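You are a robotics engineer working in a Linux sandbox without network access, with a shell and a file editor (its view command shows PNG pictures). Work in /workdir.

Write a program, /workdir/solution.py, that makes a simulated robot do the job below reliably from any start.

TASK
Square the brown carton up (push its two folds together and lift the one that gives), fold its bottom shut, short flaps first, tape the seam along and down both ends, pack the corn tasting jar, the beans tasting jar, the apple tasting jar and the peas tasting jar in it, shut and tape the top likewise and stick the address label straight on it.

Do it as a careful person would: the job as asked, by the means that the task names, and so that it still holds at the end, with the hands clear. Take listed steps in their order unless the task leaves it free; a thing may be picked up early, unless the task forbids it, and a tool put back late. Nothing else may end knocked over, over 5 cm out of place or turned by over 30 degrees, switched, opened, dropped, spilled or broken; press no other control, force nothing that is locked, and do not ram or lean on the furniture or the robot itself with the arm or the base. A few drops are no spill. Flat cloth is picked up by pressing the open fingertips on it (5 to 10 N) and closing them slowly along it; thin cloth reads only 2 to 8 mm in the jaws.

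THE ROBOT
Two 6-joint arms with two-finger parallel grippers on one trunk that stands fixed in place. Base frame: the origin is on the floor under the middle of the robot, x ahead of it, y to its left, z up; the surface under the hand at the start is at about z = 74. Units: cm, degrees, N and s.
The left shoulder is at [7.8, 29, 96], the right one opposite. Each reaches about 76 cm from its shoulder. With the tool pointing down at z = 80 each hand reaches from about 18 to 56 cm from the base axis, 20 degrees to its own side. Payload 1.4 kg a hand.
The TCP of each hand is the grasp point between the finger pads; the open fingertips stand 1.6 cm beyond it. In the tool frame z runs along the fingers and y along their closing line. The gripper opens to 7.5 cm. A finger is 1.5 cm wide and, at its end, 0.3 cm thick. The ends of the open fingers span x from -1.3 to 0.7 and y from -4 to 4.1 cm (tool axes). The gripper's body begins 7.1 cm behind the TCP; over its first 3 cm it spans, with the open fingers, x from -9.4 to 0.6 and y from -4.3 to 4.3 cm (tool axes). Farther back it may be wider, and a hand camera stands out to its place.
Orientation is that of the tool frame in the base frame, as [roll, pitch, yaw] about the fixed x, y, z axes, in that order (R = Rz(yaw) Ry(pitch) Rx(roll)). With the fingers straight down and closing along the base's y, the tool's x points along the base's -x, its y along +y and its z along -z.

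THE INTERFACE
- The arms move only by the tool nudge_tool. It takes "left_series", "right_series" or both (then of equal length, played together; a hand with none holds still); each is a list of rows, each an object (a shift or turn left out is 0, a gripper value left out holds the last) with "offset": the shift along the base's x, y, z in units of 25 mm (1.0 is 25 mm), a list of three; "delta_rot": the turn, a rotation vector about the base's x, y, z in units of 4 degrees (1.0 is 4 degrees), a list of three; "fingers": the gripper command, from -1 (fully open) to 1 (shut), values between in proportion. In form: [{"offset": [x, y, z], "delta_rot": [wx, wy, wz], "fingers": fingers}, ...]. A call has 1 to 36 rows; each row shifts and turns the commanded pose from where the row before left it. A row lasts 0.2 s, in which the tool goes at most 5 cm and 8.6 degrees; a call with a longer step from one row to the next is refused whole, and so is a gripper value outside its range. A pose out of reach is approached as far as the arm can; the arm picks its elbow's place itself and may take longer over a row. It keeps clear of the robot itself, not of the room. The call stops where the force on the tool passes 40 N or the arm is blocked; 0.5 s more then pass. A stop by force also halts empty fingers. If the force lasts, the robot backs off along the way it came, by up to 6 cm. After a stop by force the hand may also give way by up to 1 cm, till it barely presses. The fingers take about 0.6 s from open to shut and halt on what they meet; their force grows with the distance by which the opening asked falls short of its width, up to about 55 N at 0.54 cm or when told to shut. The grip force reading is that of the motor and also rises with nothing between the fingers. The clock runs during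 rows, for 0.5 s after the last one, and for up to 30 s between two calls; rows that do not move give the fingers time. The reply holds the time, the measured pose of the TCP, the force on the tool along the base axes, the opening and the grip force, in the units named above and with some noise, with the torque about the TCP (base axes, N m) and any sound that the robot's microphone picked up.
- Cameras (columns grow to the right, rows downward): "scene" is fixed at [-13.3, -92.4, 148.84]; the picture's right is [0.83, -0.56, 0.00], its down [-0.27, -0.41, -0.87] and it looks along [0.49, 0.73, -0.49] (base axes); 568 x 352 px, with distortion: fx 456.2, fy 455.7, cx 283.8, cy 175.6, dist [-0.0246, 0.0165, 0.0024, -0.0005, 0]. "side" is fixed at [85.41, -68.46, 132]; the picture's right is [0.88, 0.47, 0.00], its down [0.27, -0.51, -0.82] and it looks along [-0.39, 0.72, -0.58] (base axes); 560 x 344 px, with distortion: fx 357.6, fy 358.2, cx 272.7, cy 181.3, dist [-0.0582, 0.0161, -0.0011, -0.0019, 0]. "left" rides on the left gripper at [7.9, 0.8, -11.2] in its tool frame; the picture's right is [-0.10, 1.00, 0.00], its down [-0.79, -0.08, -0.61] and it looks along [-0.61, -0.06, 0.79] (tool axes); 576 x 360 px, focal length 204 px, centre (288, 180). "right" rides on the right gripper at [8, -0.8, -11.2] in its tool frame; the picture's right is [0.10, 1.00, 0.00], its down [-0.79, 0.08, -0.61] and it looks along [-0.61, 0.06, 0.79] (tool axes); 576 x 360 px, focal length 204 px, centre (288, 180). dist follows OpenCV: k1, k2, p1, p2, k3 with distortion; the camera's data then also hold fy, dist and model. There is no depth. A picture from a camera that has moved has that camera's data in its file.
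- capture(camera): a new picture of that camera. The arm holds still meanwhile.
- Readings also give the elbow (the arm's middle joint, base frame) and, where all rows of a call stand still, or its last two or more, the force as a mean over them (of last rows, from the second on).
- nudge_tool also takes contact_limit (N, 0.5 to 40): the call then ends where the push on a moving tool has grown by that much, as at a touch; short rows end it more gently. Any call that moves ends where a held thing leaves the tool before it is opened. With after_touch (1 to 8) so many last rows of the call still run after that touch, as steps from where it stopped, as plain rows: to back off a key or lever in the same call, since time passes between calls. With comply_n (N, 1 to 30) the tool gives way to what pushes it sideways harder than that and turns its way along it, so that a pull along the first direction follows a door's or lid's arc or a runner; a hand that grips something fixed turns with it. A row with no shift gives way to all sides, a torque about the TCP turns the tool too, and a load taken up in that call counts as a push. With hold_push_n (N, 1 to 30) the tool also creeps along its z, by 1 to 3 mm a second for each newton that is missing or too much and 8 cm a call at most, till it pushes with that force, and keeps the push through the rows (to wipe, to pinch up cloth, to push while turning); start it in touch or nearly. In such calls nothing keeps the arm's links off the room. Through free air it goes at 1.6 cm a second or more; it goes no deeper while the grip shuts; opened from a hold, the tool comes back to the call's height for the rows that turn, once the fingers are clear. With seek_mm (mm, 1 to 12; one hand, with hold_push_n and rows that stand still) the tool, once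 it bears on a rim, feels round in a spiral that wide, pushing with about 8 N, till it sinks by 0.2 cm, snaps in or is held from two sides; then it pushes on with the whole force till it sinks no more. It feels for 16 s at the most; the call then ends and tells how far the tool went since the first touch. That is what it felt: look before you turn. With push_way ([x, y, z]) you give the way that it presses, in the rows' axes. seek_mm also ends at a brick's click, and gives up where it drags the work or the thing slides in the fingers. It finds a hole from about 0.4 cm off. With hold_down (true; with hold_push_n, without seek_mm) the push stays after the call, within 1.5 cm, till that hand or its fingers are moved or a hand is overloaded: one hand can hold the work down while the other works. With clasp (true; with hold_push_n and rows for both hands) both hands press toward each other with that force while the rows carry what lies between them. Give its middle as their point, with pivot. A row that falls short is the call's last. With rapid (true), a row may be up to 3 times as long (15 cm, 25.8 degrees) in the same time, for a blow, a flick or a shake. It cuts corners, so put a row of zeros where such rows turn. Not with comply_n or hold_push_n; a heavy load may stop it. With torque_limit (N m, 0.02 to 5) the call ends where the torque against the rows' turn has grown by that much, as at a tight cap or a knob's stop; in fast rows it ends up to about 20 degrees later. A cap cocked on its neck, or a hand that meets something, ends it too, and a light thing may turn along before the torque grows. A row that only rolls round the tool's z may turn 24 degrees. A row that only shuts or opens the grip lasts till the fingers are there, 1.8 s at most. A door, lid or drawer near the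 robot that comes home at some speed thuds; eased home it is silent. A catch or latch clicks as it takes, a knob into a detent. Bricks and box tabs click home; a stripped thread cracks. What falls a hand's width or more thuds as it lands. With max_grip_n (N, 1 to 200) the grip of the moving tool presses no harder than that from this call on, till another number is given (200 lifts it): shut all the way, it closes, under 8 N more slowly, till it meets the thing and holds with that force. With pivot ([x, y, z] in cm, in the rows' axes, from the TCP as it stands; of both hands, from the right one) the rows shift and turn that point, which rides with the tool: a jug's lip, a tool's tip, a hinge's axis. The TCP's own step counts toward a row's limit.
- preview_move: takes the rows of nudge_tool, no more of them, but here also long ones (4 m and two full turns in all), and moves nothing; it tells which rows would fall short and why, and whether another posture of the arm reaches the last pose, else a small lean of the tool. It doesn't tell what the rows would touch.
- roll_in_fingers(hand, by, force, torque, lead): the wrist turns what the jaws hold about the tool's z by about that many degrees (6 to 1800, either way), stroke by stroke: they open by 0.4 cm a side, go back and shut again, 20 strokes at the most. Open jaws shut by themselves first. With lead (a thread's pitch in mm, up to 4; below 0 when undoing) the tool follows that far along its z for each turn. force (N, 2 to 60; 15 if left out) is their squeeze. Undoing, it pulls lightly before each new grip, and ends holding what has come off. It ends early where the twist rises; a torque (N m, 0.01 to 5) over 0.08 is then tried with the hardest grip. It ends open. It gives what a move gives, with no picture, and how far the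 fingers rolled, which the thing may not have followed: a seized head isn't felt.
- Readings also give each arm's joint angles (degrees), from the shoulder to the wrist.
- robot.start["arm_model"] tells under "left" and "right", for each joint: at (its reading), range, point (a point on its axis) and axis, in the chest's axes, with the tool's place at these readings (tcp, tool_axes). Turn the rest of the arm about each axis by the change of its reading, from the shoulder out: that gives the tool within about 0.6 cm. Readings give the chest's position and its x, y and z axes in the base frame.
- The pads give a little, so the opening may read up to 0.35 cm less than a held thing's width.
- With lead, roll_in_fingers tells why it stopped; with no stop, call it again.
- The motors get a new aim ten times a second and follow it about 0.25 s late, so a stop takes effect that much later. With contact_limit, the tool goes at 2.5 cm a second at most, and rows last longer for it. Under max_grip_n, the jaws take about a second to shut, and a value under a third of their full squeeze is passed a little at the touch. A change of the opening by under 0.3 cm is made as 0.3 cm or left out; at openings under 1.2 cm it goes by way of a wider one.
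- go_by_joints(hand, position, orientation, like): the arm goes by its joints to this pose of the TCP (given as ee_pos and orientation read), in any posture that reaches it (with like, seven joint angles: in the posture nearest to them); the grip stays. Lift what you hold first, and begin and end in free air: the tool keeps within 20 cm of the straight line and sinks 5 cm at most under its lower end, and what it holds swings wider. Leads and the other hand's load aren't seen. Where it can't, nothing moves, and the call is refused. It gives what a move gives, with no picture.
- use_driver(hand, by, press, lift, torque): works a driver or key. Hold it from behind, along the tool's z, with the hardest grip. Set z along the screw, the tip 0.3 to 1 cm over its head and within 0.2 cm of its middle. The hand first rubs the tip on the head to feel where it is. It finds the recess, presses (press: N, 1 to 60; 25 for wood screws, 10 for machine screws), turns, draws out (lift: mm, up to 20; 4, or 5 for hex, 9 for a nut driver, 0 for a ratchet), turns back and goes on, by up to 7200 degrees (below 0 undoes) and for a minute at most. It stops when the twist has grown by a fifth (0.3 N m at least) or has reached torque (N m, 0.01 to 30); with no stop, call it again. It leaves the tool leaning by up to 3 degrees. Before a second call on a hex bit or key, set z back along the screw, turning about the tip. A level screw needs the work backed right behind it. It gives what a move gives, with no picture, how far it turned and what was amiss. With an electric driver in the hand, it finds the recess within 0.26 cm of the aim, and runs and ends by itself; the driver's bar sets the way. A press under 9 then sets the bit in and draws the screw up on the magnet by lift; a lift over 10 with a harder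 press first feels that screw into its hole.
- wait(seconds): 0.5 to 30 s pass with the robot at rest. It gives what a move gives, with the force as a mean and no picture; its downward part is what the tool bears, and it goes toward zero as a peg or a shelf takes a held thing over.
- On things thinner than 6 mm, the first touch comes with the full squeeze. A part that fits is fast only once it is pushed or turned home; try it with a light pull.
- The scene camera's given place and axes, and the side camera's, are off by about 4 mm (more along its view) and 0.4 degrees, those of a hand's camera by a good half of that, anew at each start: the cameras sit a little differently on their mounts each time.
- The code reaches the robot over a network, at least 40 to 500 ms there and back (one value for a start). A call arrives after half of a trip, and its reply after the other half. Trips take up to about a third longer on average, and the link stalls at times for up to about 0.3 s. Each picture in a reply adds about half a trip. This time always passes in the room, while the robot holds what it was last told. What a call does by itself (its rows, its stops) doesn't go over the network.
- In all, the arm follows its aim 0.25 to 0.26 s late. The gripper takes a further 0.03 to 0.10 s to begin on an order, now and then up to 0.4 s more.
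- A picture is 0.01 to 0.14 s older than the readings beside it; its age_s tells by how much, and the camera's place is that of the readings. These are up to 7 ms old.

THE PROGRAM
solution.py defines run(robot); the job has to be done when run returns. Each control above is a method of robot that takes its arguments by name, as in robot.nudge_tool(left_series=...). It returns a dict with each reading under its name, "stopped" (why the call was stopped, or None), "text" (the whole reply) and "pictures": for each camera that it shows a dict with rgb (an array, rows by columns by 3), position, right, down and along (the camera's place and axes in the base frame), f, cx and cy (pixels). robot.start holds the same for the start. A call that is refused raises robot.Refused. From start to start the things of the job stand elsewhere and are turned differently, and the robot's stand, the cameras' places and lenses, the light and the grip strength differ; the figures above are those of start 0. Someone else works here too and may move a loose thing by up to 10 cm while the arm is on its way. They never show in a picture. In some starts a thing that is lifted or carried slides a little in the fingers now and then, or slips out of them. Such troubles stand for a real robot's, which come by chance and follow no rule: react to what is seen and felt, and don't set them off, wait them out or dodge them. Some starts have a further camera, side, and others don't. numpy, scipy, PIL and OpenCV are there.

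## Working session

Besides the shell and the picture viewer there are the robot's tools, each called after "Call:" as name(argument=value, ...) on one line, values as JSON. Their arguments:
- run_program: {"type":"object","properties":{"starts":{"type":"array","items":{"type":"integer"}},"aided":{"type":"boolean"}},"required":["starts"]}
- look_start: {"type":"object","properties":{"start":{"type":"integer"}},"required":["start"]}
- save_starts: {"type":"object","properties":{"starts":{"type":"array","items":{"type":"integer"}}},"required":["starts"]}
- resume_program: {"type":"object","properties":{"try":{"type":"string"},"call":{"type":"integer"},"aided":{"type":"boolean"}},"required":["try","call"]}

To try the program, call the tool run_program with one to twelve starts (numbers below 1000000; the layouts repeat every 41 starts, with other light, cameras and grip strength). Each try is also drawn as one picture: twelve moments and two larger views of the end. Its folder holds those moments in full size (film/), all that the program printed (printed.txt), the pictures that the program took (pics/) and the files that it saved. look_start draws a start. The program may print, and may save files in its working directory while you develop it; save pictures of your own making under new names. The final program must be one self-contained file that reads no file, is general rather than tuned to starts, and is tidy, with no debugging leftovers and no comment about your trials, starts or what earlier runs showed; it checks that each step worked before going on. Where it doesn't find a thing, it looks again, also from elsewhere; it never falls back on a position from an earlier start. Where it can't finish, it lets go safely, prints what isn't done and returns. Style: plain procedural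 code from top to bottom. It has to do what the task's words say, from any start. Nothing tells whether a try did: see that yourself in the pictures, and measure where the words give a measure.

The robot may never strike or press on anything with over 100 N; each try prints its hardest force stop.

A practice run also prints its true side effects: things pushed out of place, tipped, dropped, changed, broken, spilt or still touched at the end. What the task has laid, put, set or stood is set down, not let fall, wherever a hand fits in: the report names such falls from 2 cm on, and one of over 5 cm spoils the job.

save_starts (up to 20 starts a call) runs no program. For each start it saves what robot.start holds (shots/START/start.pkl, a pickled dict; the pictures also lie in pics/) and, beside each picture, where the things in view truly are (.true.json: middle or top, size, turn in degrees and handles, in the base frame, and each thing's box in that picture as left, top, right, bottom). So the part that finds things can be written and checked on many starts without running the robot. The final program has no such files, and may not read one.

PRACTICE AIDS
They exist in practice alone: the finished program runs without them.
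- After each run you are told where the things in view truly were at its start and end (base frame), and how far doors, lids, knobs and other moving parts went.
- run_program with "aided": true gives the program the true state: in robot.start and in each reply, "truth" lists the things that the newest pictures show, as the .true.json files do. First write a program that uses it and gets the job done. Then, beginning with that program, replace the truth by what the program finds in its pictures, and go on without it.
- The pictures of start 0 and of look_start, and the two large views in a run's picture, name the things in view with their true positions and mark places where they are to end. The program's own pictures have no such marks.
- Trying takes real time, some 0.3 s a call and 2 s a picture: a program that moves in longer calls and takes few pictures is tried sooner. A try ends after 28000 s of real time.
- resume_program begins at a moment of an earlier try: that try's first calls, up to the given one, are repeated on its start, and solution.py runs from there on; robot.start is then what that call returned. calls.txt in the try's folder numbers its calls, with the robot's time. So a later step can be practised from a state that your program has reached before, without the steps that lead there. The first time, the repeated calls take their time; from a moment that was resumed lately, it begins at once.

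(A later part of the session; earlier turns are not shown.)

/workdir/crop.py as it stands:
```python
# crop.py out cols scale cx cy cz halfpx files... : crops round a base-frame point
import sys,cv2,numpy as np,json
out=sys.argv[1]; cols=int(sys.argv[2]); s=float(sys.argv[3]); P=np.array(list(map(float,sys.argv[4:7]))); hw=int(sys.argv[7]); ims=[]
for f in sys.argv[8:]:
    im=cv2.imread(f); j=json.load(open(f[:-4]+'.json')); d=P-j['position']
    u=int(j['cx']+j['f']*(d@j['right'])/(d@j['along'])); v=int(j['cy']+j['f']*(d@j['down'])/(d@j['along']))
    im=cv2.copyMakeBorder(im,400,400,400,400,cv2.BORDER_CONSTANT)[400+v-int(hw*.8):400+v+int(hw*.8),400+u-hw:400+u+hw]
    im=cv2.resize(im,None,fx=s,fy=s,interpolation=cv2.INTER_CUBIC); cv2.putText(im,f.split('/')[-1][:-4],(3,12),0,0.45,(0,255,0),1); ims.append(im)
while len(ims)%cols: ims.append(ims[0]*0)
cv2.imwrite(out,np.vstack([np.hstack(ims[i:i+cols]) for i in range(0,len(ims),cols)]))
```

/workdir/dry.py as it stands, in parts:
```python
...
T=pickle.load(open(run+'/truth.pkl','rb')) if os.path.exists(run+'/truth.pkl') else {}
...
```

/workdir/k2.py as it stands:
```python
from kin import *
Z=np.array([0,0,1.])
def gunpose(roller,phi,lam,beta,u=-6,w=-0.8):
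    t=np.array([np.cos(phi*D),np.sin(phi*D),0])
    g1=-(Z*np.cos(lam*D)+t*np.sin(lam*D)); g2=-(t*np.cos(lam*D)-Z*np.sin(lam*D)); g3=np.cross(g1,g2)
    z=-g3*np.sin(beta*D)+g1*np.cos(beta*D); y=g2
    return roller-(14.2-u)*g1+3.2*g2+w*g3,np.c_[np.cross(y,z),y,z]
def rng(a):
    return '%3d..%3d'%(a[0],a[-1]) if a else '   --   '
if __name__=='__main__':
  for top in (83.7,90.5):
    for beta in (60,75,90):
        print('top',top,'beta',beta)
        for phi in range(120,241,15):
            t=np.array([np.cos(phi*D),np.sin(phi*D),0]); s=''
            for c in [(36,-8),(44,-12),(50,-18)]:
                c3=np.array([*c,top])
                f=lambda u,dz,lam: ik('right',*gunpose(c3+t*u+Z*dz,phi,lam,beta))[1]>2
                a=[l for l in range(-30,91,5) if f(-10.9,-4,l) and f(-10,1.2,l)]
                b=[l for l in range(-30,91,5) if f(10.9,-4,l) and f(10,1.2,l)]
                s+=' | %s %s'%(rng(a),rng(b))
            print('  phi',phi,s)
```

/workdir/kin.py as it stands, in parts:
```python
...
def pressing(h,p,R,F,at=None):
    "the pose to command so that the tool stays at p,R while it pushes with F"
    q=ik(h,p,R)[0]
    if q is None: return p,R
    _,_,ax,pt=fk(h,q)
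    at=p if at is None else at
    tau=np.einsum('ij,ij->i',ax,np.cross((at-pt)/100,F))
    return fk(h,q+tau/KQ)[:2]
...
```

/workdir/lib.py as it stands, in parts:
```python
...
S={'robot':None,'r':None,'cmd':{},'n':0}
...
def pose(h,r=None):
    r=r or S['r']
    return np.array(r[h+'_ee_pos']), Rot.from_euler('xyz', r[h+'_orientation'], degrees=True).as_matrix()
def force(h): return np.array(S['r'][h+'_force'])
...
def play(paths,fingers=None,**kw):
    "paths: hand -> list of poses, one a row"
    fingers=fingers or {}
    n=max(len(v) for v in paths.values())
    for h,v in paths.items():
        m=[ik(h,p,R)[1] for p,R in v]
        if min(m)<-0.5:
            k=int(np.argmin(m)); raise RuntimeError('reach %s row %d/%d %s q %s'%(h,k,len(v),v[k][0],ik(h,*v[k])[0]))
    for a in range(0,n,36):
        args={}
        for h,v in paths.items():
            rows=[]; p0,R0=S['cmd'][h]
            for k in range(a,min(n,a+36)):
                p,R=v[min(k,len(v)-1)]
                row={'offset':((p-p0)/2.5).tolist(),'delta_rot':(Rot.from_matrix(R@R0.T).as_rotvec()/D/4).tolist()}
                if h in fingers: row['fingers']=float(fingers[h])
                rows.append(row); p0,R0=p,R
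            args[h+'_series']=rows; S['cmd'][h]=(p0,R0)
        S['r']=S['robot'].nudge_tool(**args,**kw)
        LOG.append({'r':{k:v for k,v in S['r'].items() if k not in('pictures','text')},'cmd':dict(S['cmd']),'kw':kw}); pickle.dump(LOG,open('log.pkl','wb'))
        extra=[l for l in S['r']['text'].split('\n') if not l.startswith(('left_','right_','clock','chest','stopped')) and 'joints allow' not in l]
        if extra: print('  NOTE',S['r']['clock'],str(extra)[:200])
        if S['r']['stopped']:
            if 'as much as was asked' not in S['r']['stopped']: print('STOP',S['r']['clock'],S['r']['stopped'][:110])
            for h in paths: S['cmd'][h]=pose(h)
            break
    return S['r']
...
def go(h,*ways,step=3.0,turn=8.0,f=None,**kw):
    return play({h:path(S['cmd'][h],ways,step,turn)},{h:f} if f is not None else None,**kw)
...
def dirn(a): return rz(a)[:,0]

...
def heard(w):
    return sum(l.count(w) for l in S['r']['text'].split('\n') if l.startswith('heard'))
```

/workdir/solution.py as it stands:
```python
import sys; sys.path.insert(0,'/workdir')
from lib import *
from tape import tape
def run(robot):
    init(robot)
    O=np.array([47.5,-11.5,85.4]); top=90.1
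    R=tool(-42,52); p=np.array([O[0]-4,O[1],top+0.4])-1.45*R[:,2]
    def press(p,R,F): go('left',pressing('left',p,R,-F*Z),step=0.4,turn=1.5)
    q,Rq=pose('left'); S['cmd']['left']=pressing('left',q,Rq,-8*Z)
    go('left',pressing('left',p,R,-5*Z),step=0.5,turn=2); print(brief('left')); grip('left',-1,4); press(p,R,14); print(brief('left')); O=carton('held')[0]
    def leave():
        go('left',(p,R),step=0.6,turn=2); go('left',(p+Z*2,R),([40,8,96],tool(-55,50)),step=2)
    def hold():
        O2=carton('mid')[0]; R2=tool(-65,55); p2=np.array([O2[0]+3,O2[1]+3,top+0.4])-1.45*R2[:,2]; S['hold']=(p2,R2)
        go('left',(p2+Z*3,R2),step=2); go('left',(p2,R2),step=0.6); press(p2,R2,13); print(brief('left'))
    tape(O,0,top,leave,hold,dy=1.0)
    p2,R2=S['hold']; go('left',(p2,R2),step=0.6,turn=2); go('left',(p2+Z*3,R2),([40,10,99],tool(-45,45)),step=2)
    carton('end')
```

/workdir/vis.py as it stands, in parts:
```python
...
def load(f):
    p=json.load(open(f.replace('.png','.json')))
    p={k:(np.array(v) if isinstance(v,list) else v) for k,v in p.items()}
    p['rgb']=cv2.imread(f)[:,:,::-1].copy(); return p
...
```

View /workdir/tmp/a.png

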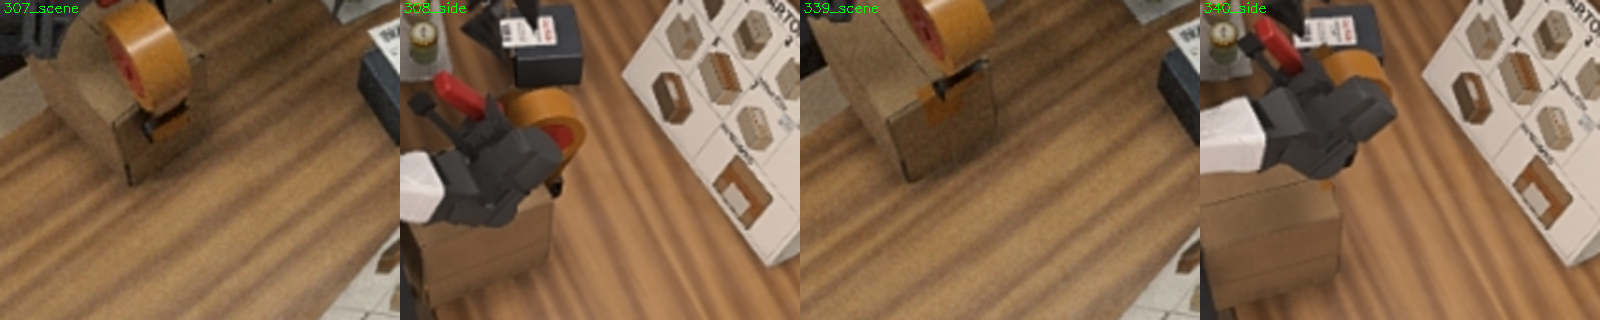

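```bash
cd /workdir && python - <<'E'
import pickle,glob,numpy as np
for run,t0,t1 in (('050',318,346),('049',316,338)):
  for e in pickle.load(open(glob.glob('runs/%s*/log.pkl'%run)[0],'rb')):
    r=e['r']
    if t0<r['clock']<t1: print(run,r['clock'],r['left_ee_pos'],np.round(e['cmd']['left'][0],1),r['left_orientation'],r['left_force'],r['left_wrist_torque'],r['right_wrist_torque'][1])
E
```

```text
050 318.7 [42.83, -11.13, 92.09] [ 41.9 -10.   90. ] [-179.3, 53.4, 138.7] [0.1, 0.2, 5.7] [-0.05, -0.01, 0.03] 0.19
050 320.3 [42.94, -11.22, 92.16] [ 41.9 -10.   90. ] [-179.0, 53.7, 138.9] [-0.8, 0.0, 6.4] [-0.07, -0.05, 0.01] 0.11
050 322.5 [42.68, -11.19, 91.4] [40.6 -8.5 87.6] [-178.6, 53.1, 139.3] [0.0, -0.1, 13.0] [-0.15, 0.02, -0.01] 0.2
050 324.2 [42.71, -11.15, 91.39] [40.6 -8.5 87.6] [-178.5, 53.0, 139.3] [-0.4, -0.2, 12.3] [-0.18, 0.01, 0.04] 0.14
050 325.2 [42.71, -11.15, 91.39] [40.6 -8.5 87.6] [-178.5, 53.0, 139.3] [-1.0, 0.7, 12.0] [-0.2, -0.01, 0.0] 0.24
050 326.9 [42.72, -11.15, 91.39] [40.6 -8.5 87.6] [-178.5, 53.0, 139.3] [-0.4, 0.6, 12.5] [-0.16, -0.02, -0.01] 0.2
050 328.5 [42.71, -11.15, 91.39] [40.6 -8.5 87.6] [-178.5, 53.0, 139.3] [0.1, 0.4, 12.9] [-0.16, -0.01, -0.02] 0.17
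050 330.1 [42.72, -11.16, 91.39] [40.6 -8.5 87.6] [-178.5, 53.1, 139.3] [-0.8, 0.1, 12.3] [-0.16, 0.04, 0.03] -0.21
050 331.7 [42.71, -11.15, 91.38] [40.6 -8.5 87.6] [-178.5, 53.0, 139.4] [-0.9, 0.2, 12.2] [-0.18, 0.06, 0.0] -0.4
050 333.3 [42.71, -11.16, 91.38] [40.6 -8.5 87.6] [-178.4, 53.0, 139.4] [-0.3, 0.6, 12.3] [-0.17, -0.02, 0.01] -0.75
050 334.5 [42.7, -11.16, 91.38] [40.6 -8.5 87.6] [-178.4, 53.0, 139.4] [-1.2, 0.9, 11.5] [-0.18, 0.04, 0.01] -0.76
050 337.3 [42.7, -11.16, 91.38] [40.6 -8.5 87.6] [-178.4, 53.0, 139.4] [-0.3, -0.6, 12.3] [-0.18, 0.01, 0.02] -0.67
050 338.3 [42.7, -11.16, 91.38] [40.6 -8.5 87.6] [-178.4, 53.0, 139.4] [-0.4, 0.6, 12.1] [-0.2, -0.02, -0.01] -0.64
050 339.3 [42.7, -11.16, 91.38] [40.6 -8.5 87.6] [-178.4, 53.0, 139.4] [0.2, 0.7, 13.1] [-0.2, 0.01, -0.01] -0.66
050 340.4 [42.7, -11.16, 91.38] [40.6 -8.5 87.6] [-178.4, 53.0, 139.4] [0.1, -0.1, 11.8] [-0.21, -0.02, 0.0] -0.64
050 341.4 [42.7, -11.15, 91.38] [40.6 -8.5 87.6] [-178.4, 53.0, 139.4] [-0.3, -0.4, 12.2] [-0.21, 0.05, 0.01] -0.52
050 344.8 [42.7, -11.16, 91.37] [40.6 -8.5 87.6] [-178.4, 53.0, 139.4] [-0.5, -0.2, 12.8] [-0.17, 0.0, -0.02] -0.56
049 319.7 [44.4, -12.14, 91.51] [ 44.6 -10.2  89.1] [-177.1, 38.0, 149.9] [-9.6, 2.7, 18.1] [0.16, -0.08, 0.1] -0.05
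049 321.5 [44.9, -12.35, 91.61] [ 44.6 -10.2  89.1] [-177.0, 39.1, 150.3] [-5.1, -1.0, 17.9] [0.06, -0.03, 0.03] -0.24
049 323.5 [44.66, -12.12, 90.96] [43.4 -9.  87.3] [-177.4, 38.0, 149.9] [-7.6, -0.6, 24.6] [0.3, -0.24, 0.18] -0.25
049 325.2 [44.67, -12.12, 90.95] [43.4 -9.  87.3] [-177.5, 38.0, 149.9] [-7.9, 0.4, 23.8] [0.22, -0.16, 0.12] 0.14
049 326.2 [44.67, -12.12, 90.95] [43.4 -9.  87.3] [-177.5, 38.0, 149.9] [-7.8, 0.1, 25.6] [0.27, -0.19, 0.18] 0.22
049 327.8 [44.67, -12.12, 90.95] [43.4 -9.  87.3] [-177.5, 38.0, 149.9] [-7.2, 0.3, 24.5] [0.28, -0.21, 0.13] 0.06
049 329.4 [44.67, -12.12, 90.95] [43.4 -9.  87.3] [-177.5, 38.0, 149.9] [-6.8, 1.0, 25.0] [0.24, -0.17, 0.12] -0.26
049 331.0 [44.66, -12.12, 90.95] [43.4 -9.  87.3] [-177.5, 38.0, 149.9] [-7.7, 0.0, 24.9] [0.2, -0.2, 0.17] -0.54
049 332.8 [44.66, -12.12, 90.95] [43.4 -9.  87.3] [-177.5, 38.0, 149.8] [-6.8, -0.1, 23.0] [0.23, -0.17, 0.18] -0.82
049 334.0 [44.66, -12.12, 90.95] [43.4 -9.  87.3] [-177.5, 38.0, 149.8] [-7.3, 0.6, 24.3] [0.25, -0.21, 0.12] -0.98
049 336.8 [44.66, -12.12, 90.95] [43.4 -9.  87.3] [-177.5, 38.0, 149.8] [-7.4, 0.0, 24.2] [0.18, -0.15, 0.15] -0.9
049 337.8 [44.66, -12.12, 90.95] [43.4 -9.  87.3] [-177.5, 38.0, 149.8] [-7.5, -0.8, 24.2] [0.24, -0.19, 0.12] -0.95
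```

```bash
cd /workdir && cat > tape.py <<'E'
from lib import *
from k2 import gunpose
def tape(O,yaw,top,leave,hold,dy=0.0,depth=3.6,lam0=19):
    "O middle, yaw: azimuth of the far end"
    f=dirn(yaw); side=np.cross(Z,f); phi=yaw+180; C=np.array([O[0],O[1],top])+dy*side
    p0,R0=gunpose(np.zeros(3),phi,0,60); arm=R0.T@(-p0); mass=R0.T@(Z*10+f*5-p0)
    def roller():
        p,R=pose('right'); d=p+R@arm-C; return np.array([d@f,d@side,d[2]])
    off=np.zeros(3)
    def G(s,z,lam,H=0,V=0):
        r=C+(s+off[0])*f+off[1]*side+(z+off[2])*Z; p,R=gunpose(r,phi,lam,60)
        return pressing('right',*pressing('right',p,R,4.3*Z,at=p+R@mass),H*f+V*Z,at=r)
    tq=lambda: np.array(S['r']['right_wrist_torque'])@side
    def log(t): print(t,roller().round(1),'tq %.2f'%tq(),'Fz %d'%force('right')[2],'L %d'%force('left')[2],'rip'*heard('rip'),'snap'*heard('snap'))
    go('right',G(14,-depth,lam0),step=1,turn=3); go('right',G(13,-depth,lam0),step=0.3)
    off+=np.array([13,0,-depth])-roller(); print('off',off)
    go('right',G(13,-depth,lam0),step=0.3); t0=tq(); log('free')
    H=0
    go('right',G(11.1,-depth,lam0),step=0.3); log('at')
    for k in range(8):
        got=(t0-tq())/0.205
        if got>4.5 or H<-8: break
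        H-=np.clip(5.2-got,1,2.5); go('right',G(11.1,-depth,lam0,H),step=0.3,turn=1); log('H%.1f'%H)
    go('right',G(11.1,-1,lam0,H,1.5),step=0.3); log('up'); wall=roller()[0]; z=-1
    for k in range(10):
        z+=0.4; go('right',G(11.1,z,lam0,H,1.5),step=0.4)
        if wall-roller()[0]>0.3: break
    log('z%.1f'%z); r=roller(); d=np.clip(wall-r[0],0,1.2); level=r[2]-np.sqrt(1.44-(1.2-d)**2); print('level',level,'wall',wall)
    off[2]+=level
    go('right',G(wall-1.5,1.2,lam0+1,-2,-4.5),G(wall-3.5,1.2,lam0+3,-1.5,-8),step=0.3,turn=1.5); log('over')
    if roller()[0]>wall-2: raise RuntimeError('not over')
    leave(); s=wall-15.5
    go('right',G(s,1.2,47,-1.5,-8),step=0.4,turn=2); log('top')
    hold(); s-=1.5
    go('right',G(s,1.2,48,-1.5,-7),step=0.4,turn=2); log('top'); z0=roller()[2]
    for k in range(12):
        s-=0.5; go('right',G(s,1.2,48,-1.5,-7),step=0.5)
        if z0-roller()[2]>0.4: break
    log('s%.1f'%s); e=roller()[0]
    go('right',G(e,-0.5,48,3,-2),step=0.3,turn=1.5); log('round'); H=3
    e=roller()[0]
    go('right',G(e,-1.0,48,7,-2),step=0.3,turn=1.5); log('wall')
    go('right',G(e,-3.0,48,7,-2),step=0.3,turn=1.5); log('down')
    go('right',G(e,-5.0,48,7,-2),step=0.3,turn=1.5); log('down')
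    for lam in range(45,26,-3):
        go('right',G(e,-5.0,lam,6,-2),step=0.4,turn=1.5); log('lam%d'%lam)
        if heard('snap'): break
    go('right',G(e,-5.0,lam),G(e-2.5,-5,lam),G(e-2.5,4,lam),step=0.8,turn=2); log('off')
E
sed -i "s/press(p,R,14)/press(p,R,24)/; s/press(p2,R2,13)/press(p2,R2,24)/" solution.py; sed -i "s/if extra: print/if extra and not all(l.startswith('heard') and 'thud' not in l for l in extra): print/" lib.py;  python dry.py 039 235
```

```text
dry: (16, "RuntimeError('reach right row 7/8 [ 12.01 -10.39 107.85] q [ 53.98 -85.14 154.99  36.93  79.69 121.61]')")
```

Call:
resume_program(try="039_start13", call=235, aided=true)

```text
start 13: the program crashed; ended at 345 s after 17 calls; force stops 0; side effects: gift back bottom is still touched; gift front bottom is still touched; gift gun is still touched; picture: runs/051_start13/film.png
truly, at the start (base frame, cm): brown carton middle [32.4, 1.0, 74.2], turned -92.0 degrees; corn tasting jar middle [22.3, 36.4, 77.9], turned -96.0 degrees; brown carton inside top [28.4, 1.1, 81.1], turned -92.0 degrees; beans tasting jar middle [21.3, 27.4, 77.9], turned -96.0 degrees; apple tasting jar middle [30.9, 35.4, 77.9], turned -96.0 degrees; peas tasting jar middle [29.9, 26.5, 77.9], turned -96.0 degrees; address label middle [45.7, 21.6, 81.5], turned -101.0 degrees; brown carton left bottom flap middle [24.9, 4.0, 74.8], turned to 0.0 degrees (shut 90.0, open 0.0); brown carton left wall middle [32.5, 3.7, 74.8], turned to 2.0 degrees (shut 90.0, open 0.0); brown carton front bottom flap middle [24.4, 1.3, 74.2], turned to 0.0 degrees (shut 90.0, open 0.0); brown carton left top flap middle [40.1, 3.4, 74.8], turned to 0.0 degrees (shut 90.0, open 0.0); brown carton back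 bottom flap middle [23.9, -12.2, 75.0], turned to 0.0 degrees (shut 90.0, open 0.0); brown carton back wall middle [31.9, -12.5, 75.0], turned to 178.0 degrees (shut 90.0, open 0.0); brown carton front top flap middle [40.4, 0.7, 74.2], turned to 0.0 degrees (shut 90.0, open 0.0); tasting jar board middle [26.1, 31.4, 74.4], turned -96.0 degrees; brown carton back top flap middle [39.9, -12.8, 75.0], turned to 0.0 degrees (shut 90.0, open 0.0)
truly, at the end (base frame, cm): brown carton middle [47.1, -4.3, 85.4], turned -179.0 degrees; corn tasting jar middle [22.3, 36.4, 77.9], turned -96.0 degrees; brown carton inside top [47.2, -11.3, 89.4], turned -179.0 degrees; beans tasting jar middle [21.3, 27.4, 77.9], turned -96.0 degrees; apple tasting jar middle [30.9, 35.4, 77.9], turned -96.0 degrees; peas tasting jar middle [29.9, 26.5, 77.9], turned -96.0 degrees; address label middle [45.7, 21.6, 81.5], turned -101.0 degrees; brown carton right bottom flap middle [40.9, -11.4, 89.4], turned to 92.8 degrees (shut 90.0, open 0.0); brown carton back bottom flap middle [47.1, -14.8, 89.9], turned to 90.5 degrees (shut 90.0, open 0.0); brown carton front bottom flap middle [47.1, -7.8, 89.9], turned to 90.6 degrees (shut 90.0, open 0.0); brown carton right wall middle [37.4, -11.5, 85.4], turned to 89.4 degrees (shut 90.0, open 0.0); red tape gun middle [54.9, -11.3, 105.8], turned 1.0 degrees; brown carton back wall middle [47.2, -18.2, 85.4], turned to 90.6 degrees (shut 90.0, open 0.0); brown carton left bottom flap middle [53.4, -11.1, 89.4], turned to 93.5 degrees (shut 90.0, open 0.0); brown carton right top flap middle [37.5, -11.4, 77.8], turned to -0.0 degrees (shut 90.0, open 0.0); brown carton left wall middle [56.8, -11.1, 85.4], turned to 89.4 degrees (shut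 90.0, open 0.0)
truly, parts that move: brown carton left bottom flap turns from 90 (shut) to 0 (open) degrees: 0 at the start, 0 to 93.5 on the way, 93.5 at the end; brown carton left wall turns from 90 (shut) to 0 (open) degrees: 2 at the start, 2 to 89.4 on the way, 89.4 at the end; brown carton front bottom flap turns from 90 (shut) to 0 (open) degrees: 0 at the start, 0 to 90.6 on the way, 90.6 at the end; brown carton left top flap turns from 90 (shut) to 0 (open) degrees: 0 at the start, 0 to 0 on the way, 0 at the end; brown carton back bottom flap turns from 90 (shut) to 0 (open) degrees: 0 at the start, 0 to 90.5 on the way, 90.5 at the end; brown carton back wall turns from 90 (shut) to 0 (open) degrees: 178 at the start, 90.6 to 178 on the way, 90.6 at the end; brown carton front top flap turns from 90 (shut) to 0 (open) degrees: 0 at the start, 0 to 0 on the way, 0 at the end; brown carton back top flap turns from 90 (shut) to 0 (open) degrees: 0 at the start, 0 to 3.6 on the way, 3.6 at the end
l p[ 42.8 -11.1  92.1] F[0. 0. 6.]
l p[ 42.6 -11.4  90.8] F[-1.  1. 19.]
held O [ 47.5 -11.4  85.4] a [-1.   -0.01 -0.  ] c [ 0.  0. -1.] sh 87 B: l94 r93 f90 b90 T: r0
off [-0.92 -0.66 -1.05]
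free [12.9  0.  -3.7] tq 0.19 Fz -3 L 19  
at [12.1  0.1 -3.2] tq -0.04 Fz -2 L 18  
H-2.5 [11.9  0.2 -3.1] tq -0.41 Fz -3 L 18  
H-4.8 [11.5  0.3 -3.2] tq -0.72 Fz -5 L 18  
H-5.8 [11.3  0.3 -3.3] tq -0.77 Fz -4 L 19  
up [10.9  0.3 -0.8] tq -0.63 Fz -4 L 18 riprip 
z0.2 [10.2  0.9  1. ] tq -0.45 Fz -1 L 19 rip 
level -0.15210627050430436 wall 10.911484824181258
over [ 9.6 -0.4  1.1] tq -0.88 Fz 0 L 18  
Traceback (most recent call last):
  File "solution.py", line 16, in run
    tape(O,0,top,leave,hold,dy=1.0)
    ~~~~^^^^^^^^^^^^^^^^^^^^^^^^^^^
  File "/workdir/tape.py", line 31, in tape
    if roller()[0]>wall-2: raise RuntimeError('not over')
                           ^^^^^^^^^^^^^^^^^^^^^^^^^^^^^^
RuntimeError: not over
```

```bash
cd /workdir && R=$(ls -d runs/* | tail -1); P=$R/pics; F=($(ls $P/*.png | tail -4)); python crop.py tmp/a.png 4 2.5 45 -11 88 80 ${F[@]}; tail -8 $R/calls.txt | tr '\n' ';'
```

```text
245 332.8 s nudge_tool;246 334.3 s nudge_tool;247 335.4 s nudge_tool;248 338.2 s nudge_tool;249 339.1 s nudge_tool;250 340.2 s nudge_tool;251 341.2 s nudge_tool;252 344.8 s nudge_tool;
```

View /workdir/tmp/a.png

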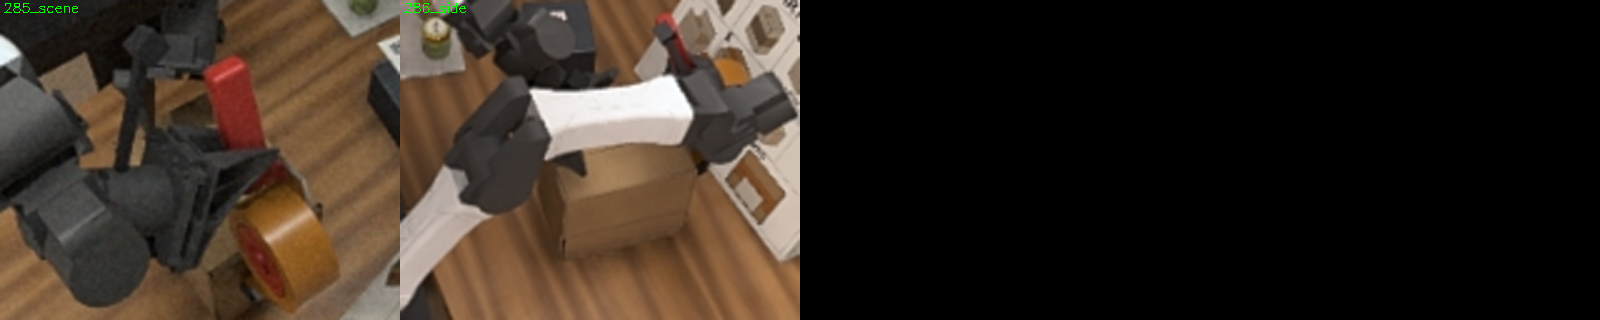

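```bash
cd /workdir && python - <<'E'
s=open('tape.py').read()
a=s.index("    off[2]+=level"); b=s.index("    leave(); s=")
s=s[:a]+"""    off[2]+=level+0.35
    for k in range(3):
        go('right',G(wall-1,1.4,lam0,-3,-1),G(wall-2.2,1.3,lam0+1,-2,-5),G(wall-3.5,1.2,lam0+3,-1.5,-8),step=0.3,turn=1.5); log('over')
        if roller()[0]<wall-2: break
        off[2]+=0.35
    else: raise RuntimeError('not over')
"""+s[b:]
open('tape.py','w').write(s)
E
sed -i "s/press(p,R,24)/press(p,R,27)/; s/press(p2,R2,24)/press(p2,R2,27)/" solution.py; python dry.py 039 235
```

```text
dry: (16, "RuntimeError('reach right row 7/8 [ 12.01 -10.39 108.2 ] q [ 53.96 -84.46 154.21  37.04  79.67 121.61]')")
```

Call:
resume_program(try="039_start13", call=235, aided=true)

```text
start 13: the program ran to its end; ended at 409 s after 49 calls; force stops 0; side effects: gift gun is still touched; picture: runs/052_start13/film.png
truly, at the start (base frame, cm): brown carton middle [32.4, 1.0, 74.2], turned -92.0 degrees; corn tasting jar middle [22.3, 36.4, 77.9], turned -96.0 degrees; brown carton inside top [28.4, 1.1, 81.1], turned -92.0 degrees; beans tasting jar middle [21.3, 27.4, 77.9], turned -96.0 degrees; apple tasting jar middle [30.9, 35.4, 77.9], turned -96.0 degrees; peas tasting jar middle [29.9, 26.5, 77.9], turned -96.0 degrees; address label middle [45.7, 21.6, 81.5], turned -101.0 degrees; brown carton left bottom flap middle [24.9, 4.0, 74.8], turned to 0.0 degrees (shut 90.0, open 0.0); brown carton left wall middle [32.5, 3.7, 74.8], turned to 2.0 degrees (shut 90.0, open 0.0); brown carton front bottom flap middle [24.4, 1.3, 74.2], turned to 0.0 degrees (shut 90.0, open 0.0); brown carton left top flap middle [40.1, 3.4, 74.8], turned to 0.0 degrees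 (shut 90.0, open 0.0); brown carton back bottom flap middle [23.9, -12.2, 75.0], turned to 0.0 degrees (shut 90.0, open 0.0); brown carton back wall middle [31.9, -12.5, 75.0], turned to 178.0 degrees (shut 90.0, open 0.0); brown carton front top flap middle [40.4, 0.7, 74.2], turned to 0.0 degrees (shut 90.0, open 0.0); tasting jar board middle [26.1, 31.4, 74.4], turned -96.0 degrees; brown carton back top flap middle [39.9, -12.8, 75.0], turned to 0.0 degrees (shut 90.0, open 0.0)
truly, at the end (base frame, cm): brown carton middle [47.4, -4.1, 85.4], turned -178.0 degrees; corn tasting jar middle [22.3, 36.4, 77.9], turned -96.0 degrees; brown carton inside top [47.6, -11.0, 89.4], turned -178.0 degrees; beans tasting jar middle [21.3, 27.4, 77.9], turned -96.0 degrees; apple tasting jar middle [30.9, 35.4, 77.9], turned -96.0 degrees; peas tasting jar middle [29.9, 26.5, 77.9], turned -96.0 degrees; address label middle [45.7, 21.6, 81.5], turned -101.0 degrees; red tape gun middle [30.1, -12.0, 109.1], turned -21.0 degrees; brown carton front bottom flap middle [47.5, -7.5, 89.9], turned to 90.5 degrees (shut 90.0, open 0.0); brown carton right bottom flap middle [41.1, -11.3, 89.4], turned to 92.9 degrees (shut 90.0, open 0.0); brown carton right wall middle [37.7, -11.3, 85.4], turned to 87.4 degrees (shut 90.0, open 0.0); label feeder middle [49.0, 21.0, 77.7], turned -101.0 degrees; brown carton left bottom flap middle [53.6, -10.7, 89.3], turned to 94.7 degrees (shut 90.0, open 0.0); brown carton front top flap middle [47.4, -4.2, 77.4], turned to 1.9 degrees (shut 90.0, open 0.0); brown carton back bottom flap middle [47.1, -14.5, 89.9], turned to 90.4 degrees (shut 90.0, open 0.0); brown carton right top flap middle [37.7, -11.3, 77.8], turned to -0.0 degrees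 (shut 90.0, open 0.0)
truly, parts that move: brown carton left bottom flap turns from 90 (shut) to 0 (open) degrees: 0 at the start, 0 to 94.7 on the way, 94.7 at the end; brown carton left wall turns from 90 (shut) to 0 (open) degrees: 2 at the start, 2 to 87.4 on the way, 87.4 at the end; brown carton front bottom flap turns from 90 (shut) to 0 (open) degrees: 0 at the start, 0 to 90.5 on the way, 90.5 at the end; brown carton left top flap turns from 90 (shut) to 0 (open) degrees: 0 at the start, 0 to 0 on the way, 0 at the end; brown carton back bottom flap turns from 90 (shut) to 0 (open) degrees: 0 at the start, 0 to 90.5 on the way, 90.4 at the end; brown carton back wall turns from 90 (shut) to 0 (open) degrees: 178 at the start, 92.6 to 178 on the way, 92.6 at the end; brown carton front top flap turns from 90 (shut) to 0 (open) degrees: 0 at the start, 0 to 4.2 on the way, 1.9 at the end; brown carton back top flap turns from 90 (shut) to 0 (open) degrees: 0 at the start, 0 to 3.6 on the way, 3.6 at the end
l p[ 42.8 -11.1  92.1] F[0. 0. 6.]
l p[ 42.4 -11.2  90.6] F[-0.  0. 21.]
held O [ 47.5 -11.4  85.4] a [-1.   -0.01 -0.  ] c [ 0.  0. -1.] sh 87 B: l94 r93 f90 b90 T: r0
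off [-0.89 -0.53 -1.02]
free [13.   0.1 -3.7] tq 0.18 Fz -2 L 21  
at [12.1  0.  -3.3] tq -0.03 Fz -3 L 20  
H-2.5 [11.9  0.3 -3.2] tq -0.42 Fz -4 L 20  
H-4.8 [11.6  0.3 -3.2] tq -0.60 Fz -1 L 20  
H-6.2 [11.4  0.3 -3.3] tq -0.76 Fz -3 L 21  
up [11.   0.3 -0.9] tq -0.72 Fz -6 L 20 rip 
z0.2 [10.5  0.9  0.8] tq -0.58 Fz -3 L 21 rip 
level -0.14453573886078486 wall 10.991060865694685
over [6.9 0.6 1.4] tq -0.28 Fz 3 L 20 rip 
top [-5.3  0.4  1.6] tq -0.60 Fz 3 L 0 ripriprip 
mid O [ 47.3 -11.1  85.4] a [-1.   -0.03  0.  ] c [-0.  0. -1.] sh 87 B: l94 r93 f90 b90 T: r0 f1
l p[49.  -7.4 90.4] F[ 1.  4. 22.]
top [-6.5  0.2  1.5] tq -0.49 Fz 0 L 21 rip 
s-9.0 [-12.3  -0.2  -1.4] tq 0.27 Fz -4 L 21  
round [-11.9  -0.4   0.1] tq 0.35 Fz -3 L 21  
wall [-10.2  -0.3   1.1] tq 0.55 Fz -2 L 21  
down [-10.2   0.9   0.9] tq 0.41 Fz 1 L 21  
down [-10.2   2.4   0.7] tq 0.18 Fz 7 L 22  
lam45 [-10.2   2.7   0.6] tq 0.09 Fz 4 L 21  
lam42 [-10.2   2.9   0.6] tq 0.16 Fz 5 L 21  
lam39 [-10.2   3.3   0.5] tq 0.22 Fz 7 L 21  
lam36 [-10.2   3.3   0.5] tq 0.29 Fz 10 L 21  
lam33 [-10.2   3.5   0.4] tq 0.36 Fz 9 L 21  
lam30 [-10.2   3.7   0.4] tq 0.40 Fz 11 L 20  
lam27 [-10.2   3.9   0.4] tq 0.50 Fz 11 L 21  
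off [-14.5   0.3   4.4] tq 0.21 Fz -5 L 22  snap
end O [ 47.3 -11.   85.4] a [-1.   -0.03 -0.  ] c [ 0.  0. -1.] sh 87 B: l95 r93 f90 b90 T: r0 f2
```

```bash
cd /workdir && R=$(ls -d runs/* | tail -1); P=$R/pics; F=($(ls $P/*.png | tail -4)); python crop.py tmp/a.png 4 2.5 45 -11 88 80 ${F[@]}; tail -8 $R/calls.txt | tr '\n' ';'
```

```text
277 393.8 s nudge_tool;278 395.0 s nudge_tool;279 396.2 s nudge_tool;280 401.0 s nudge_tool;281 404.9 s nudge_tool;282 408.4 s nudge_tool;283 408.5 s capture;284 408.6 s capture;
```

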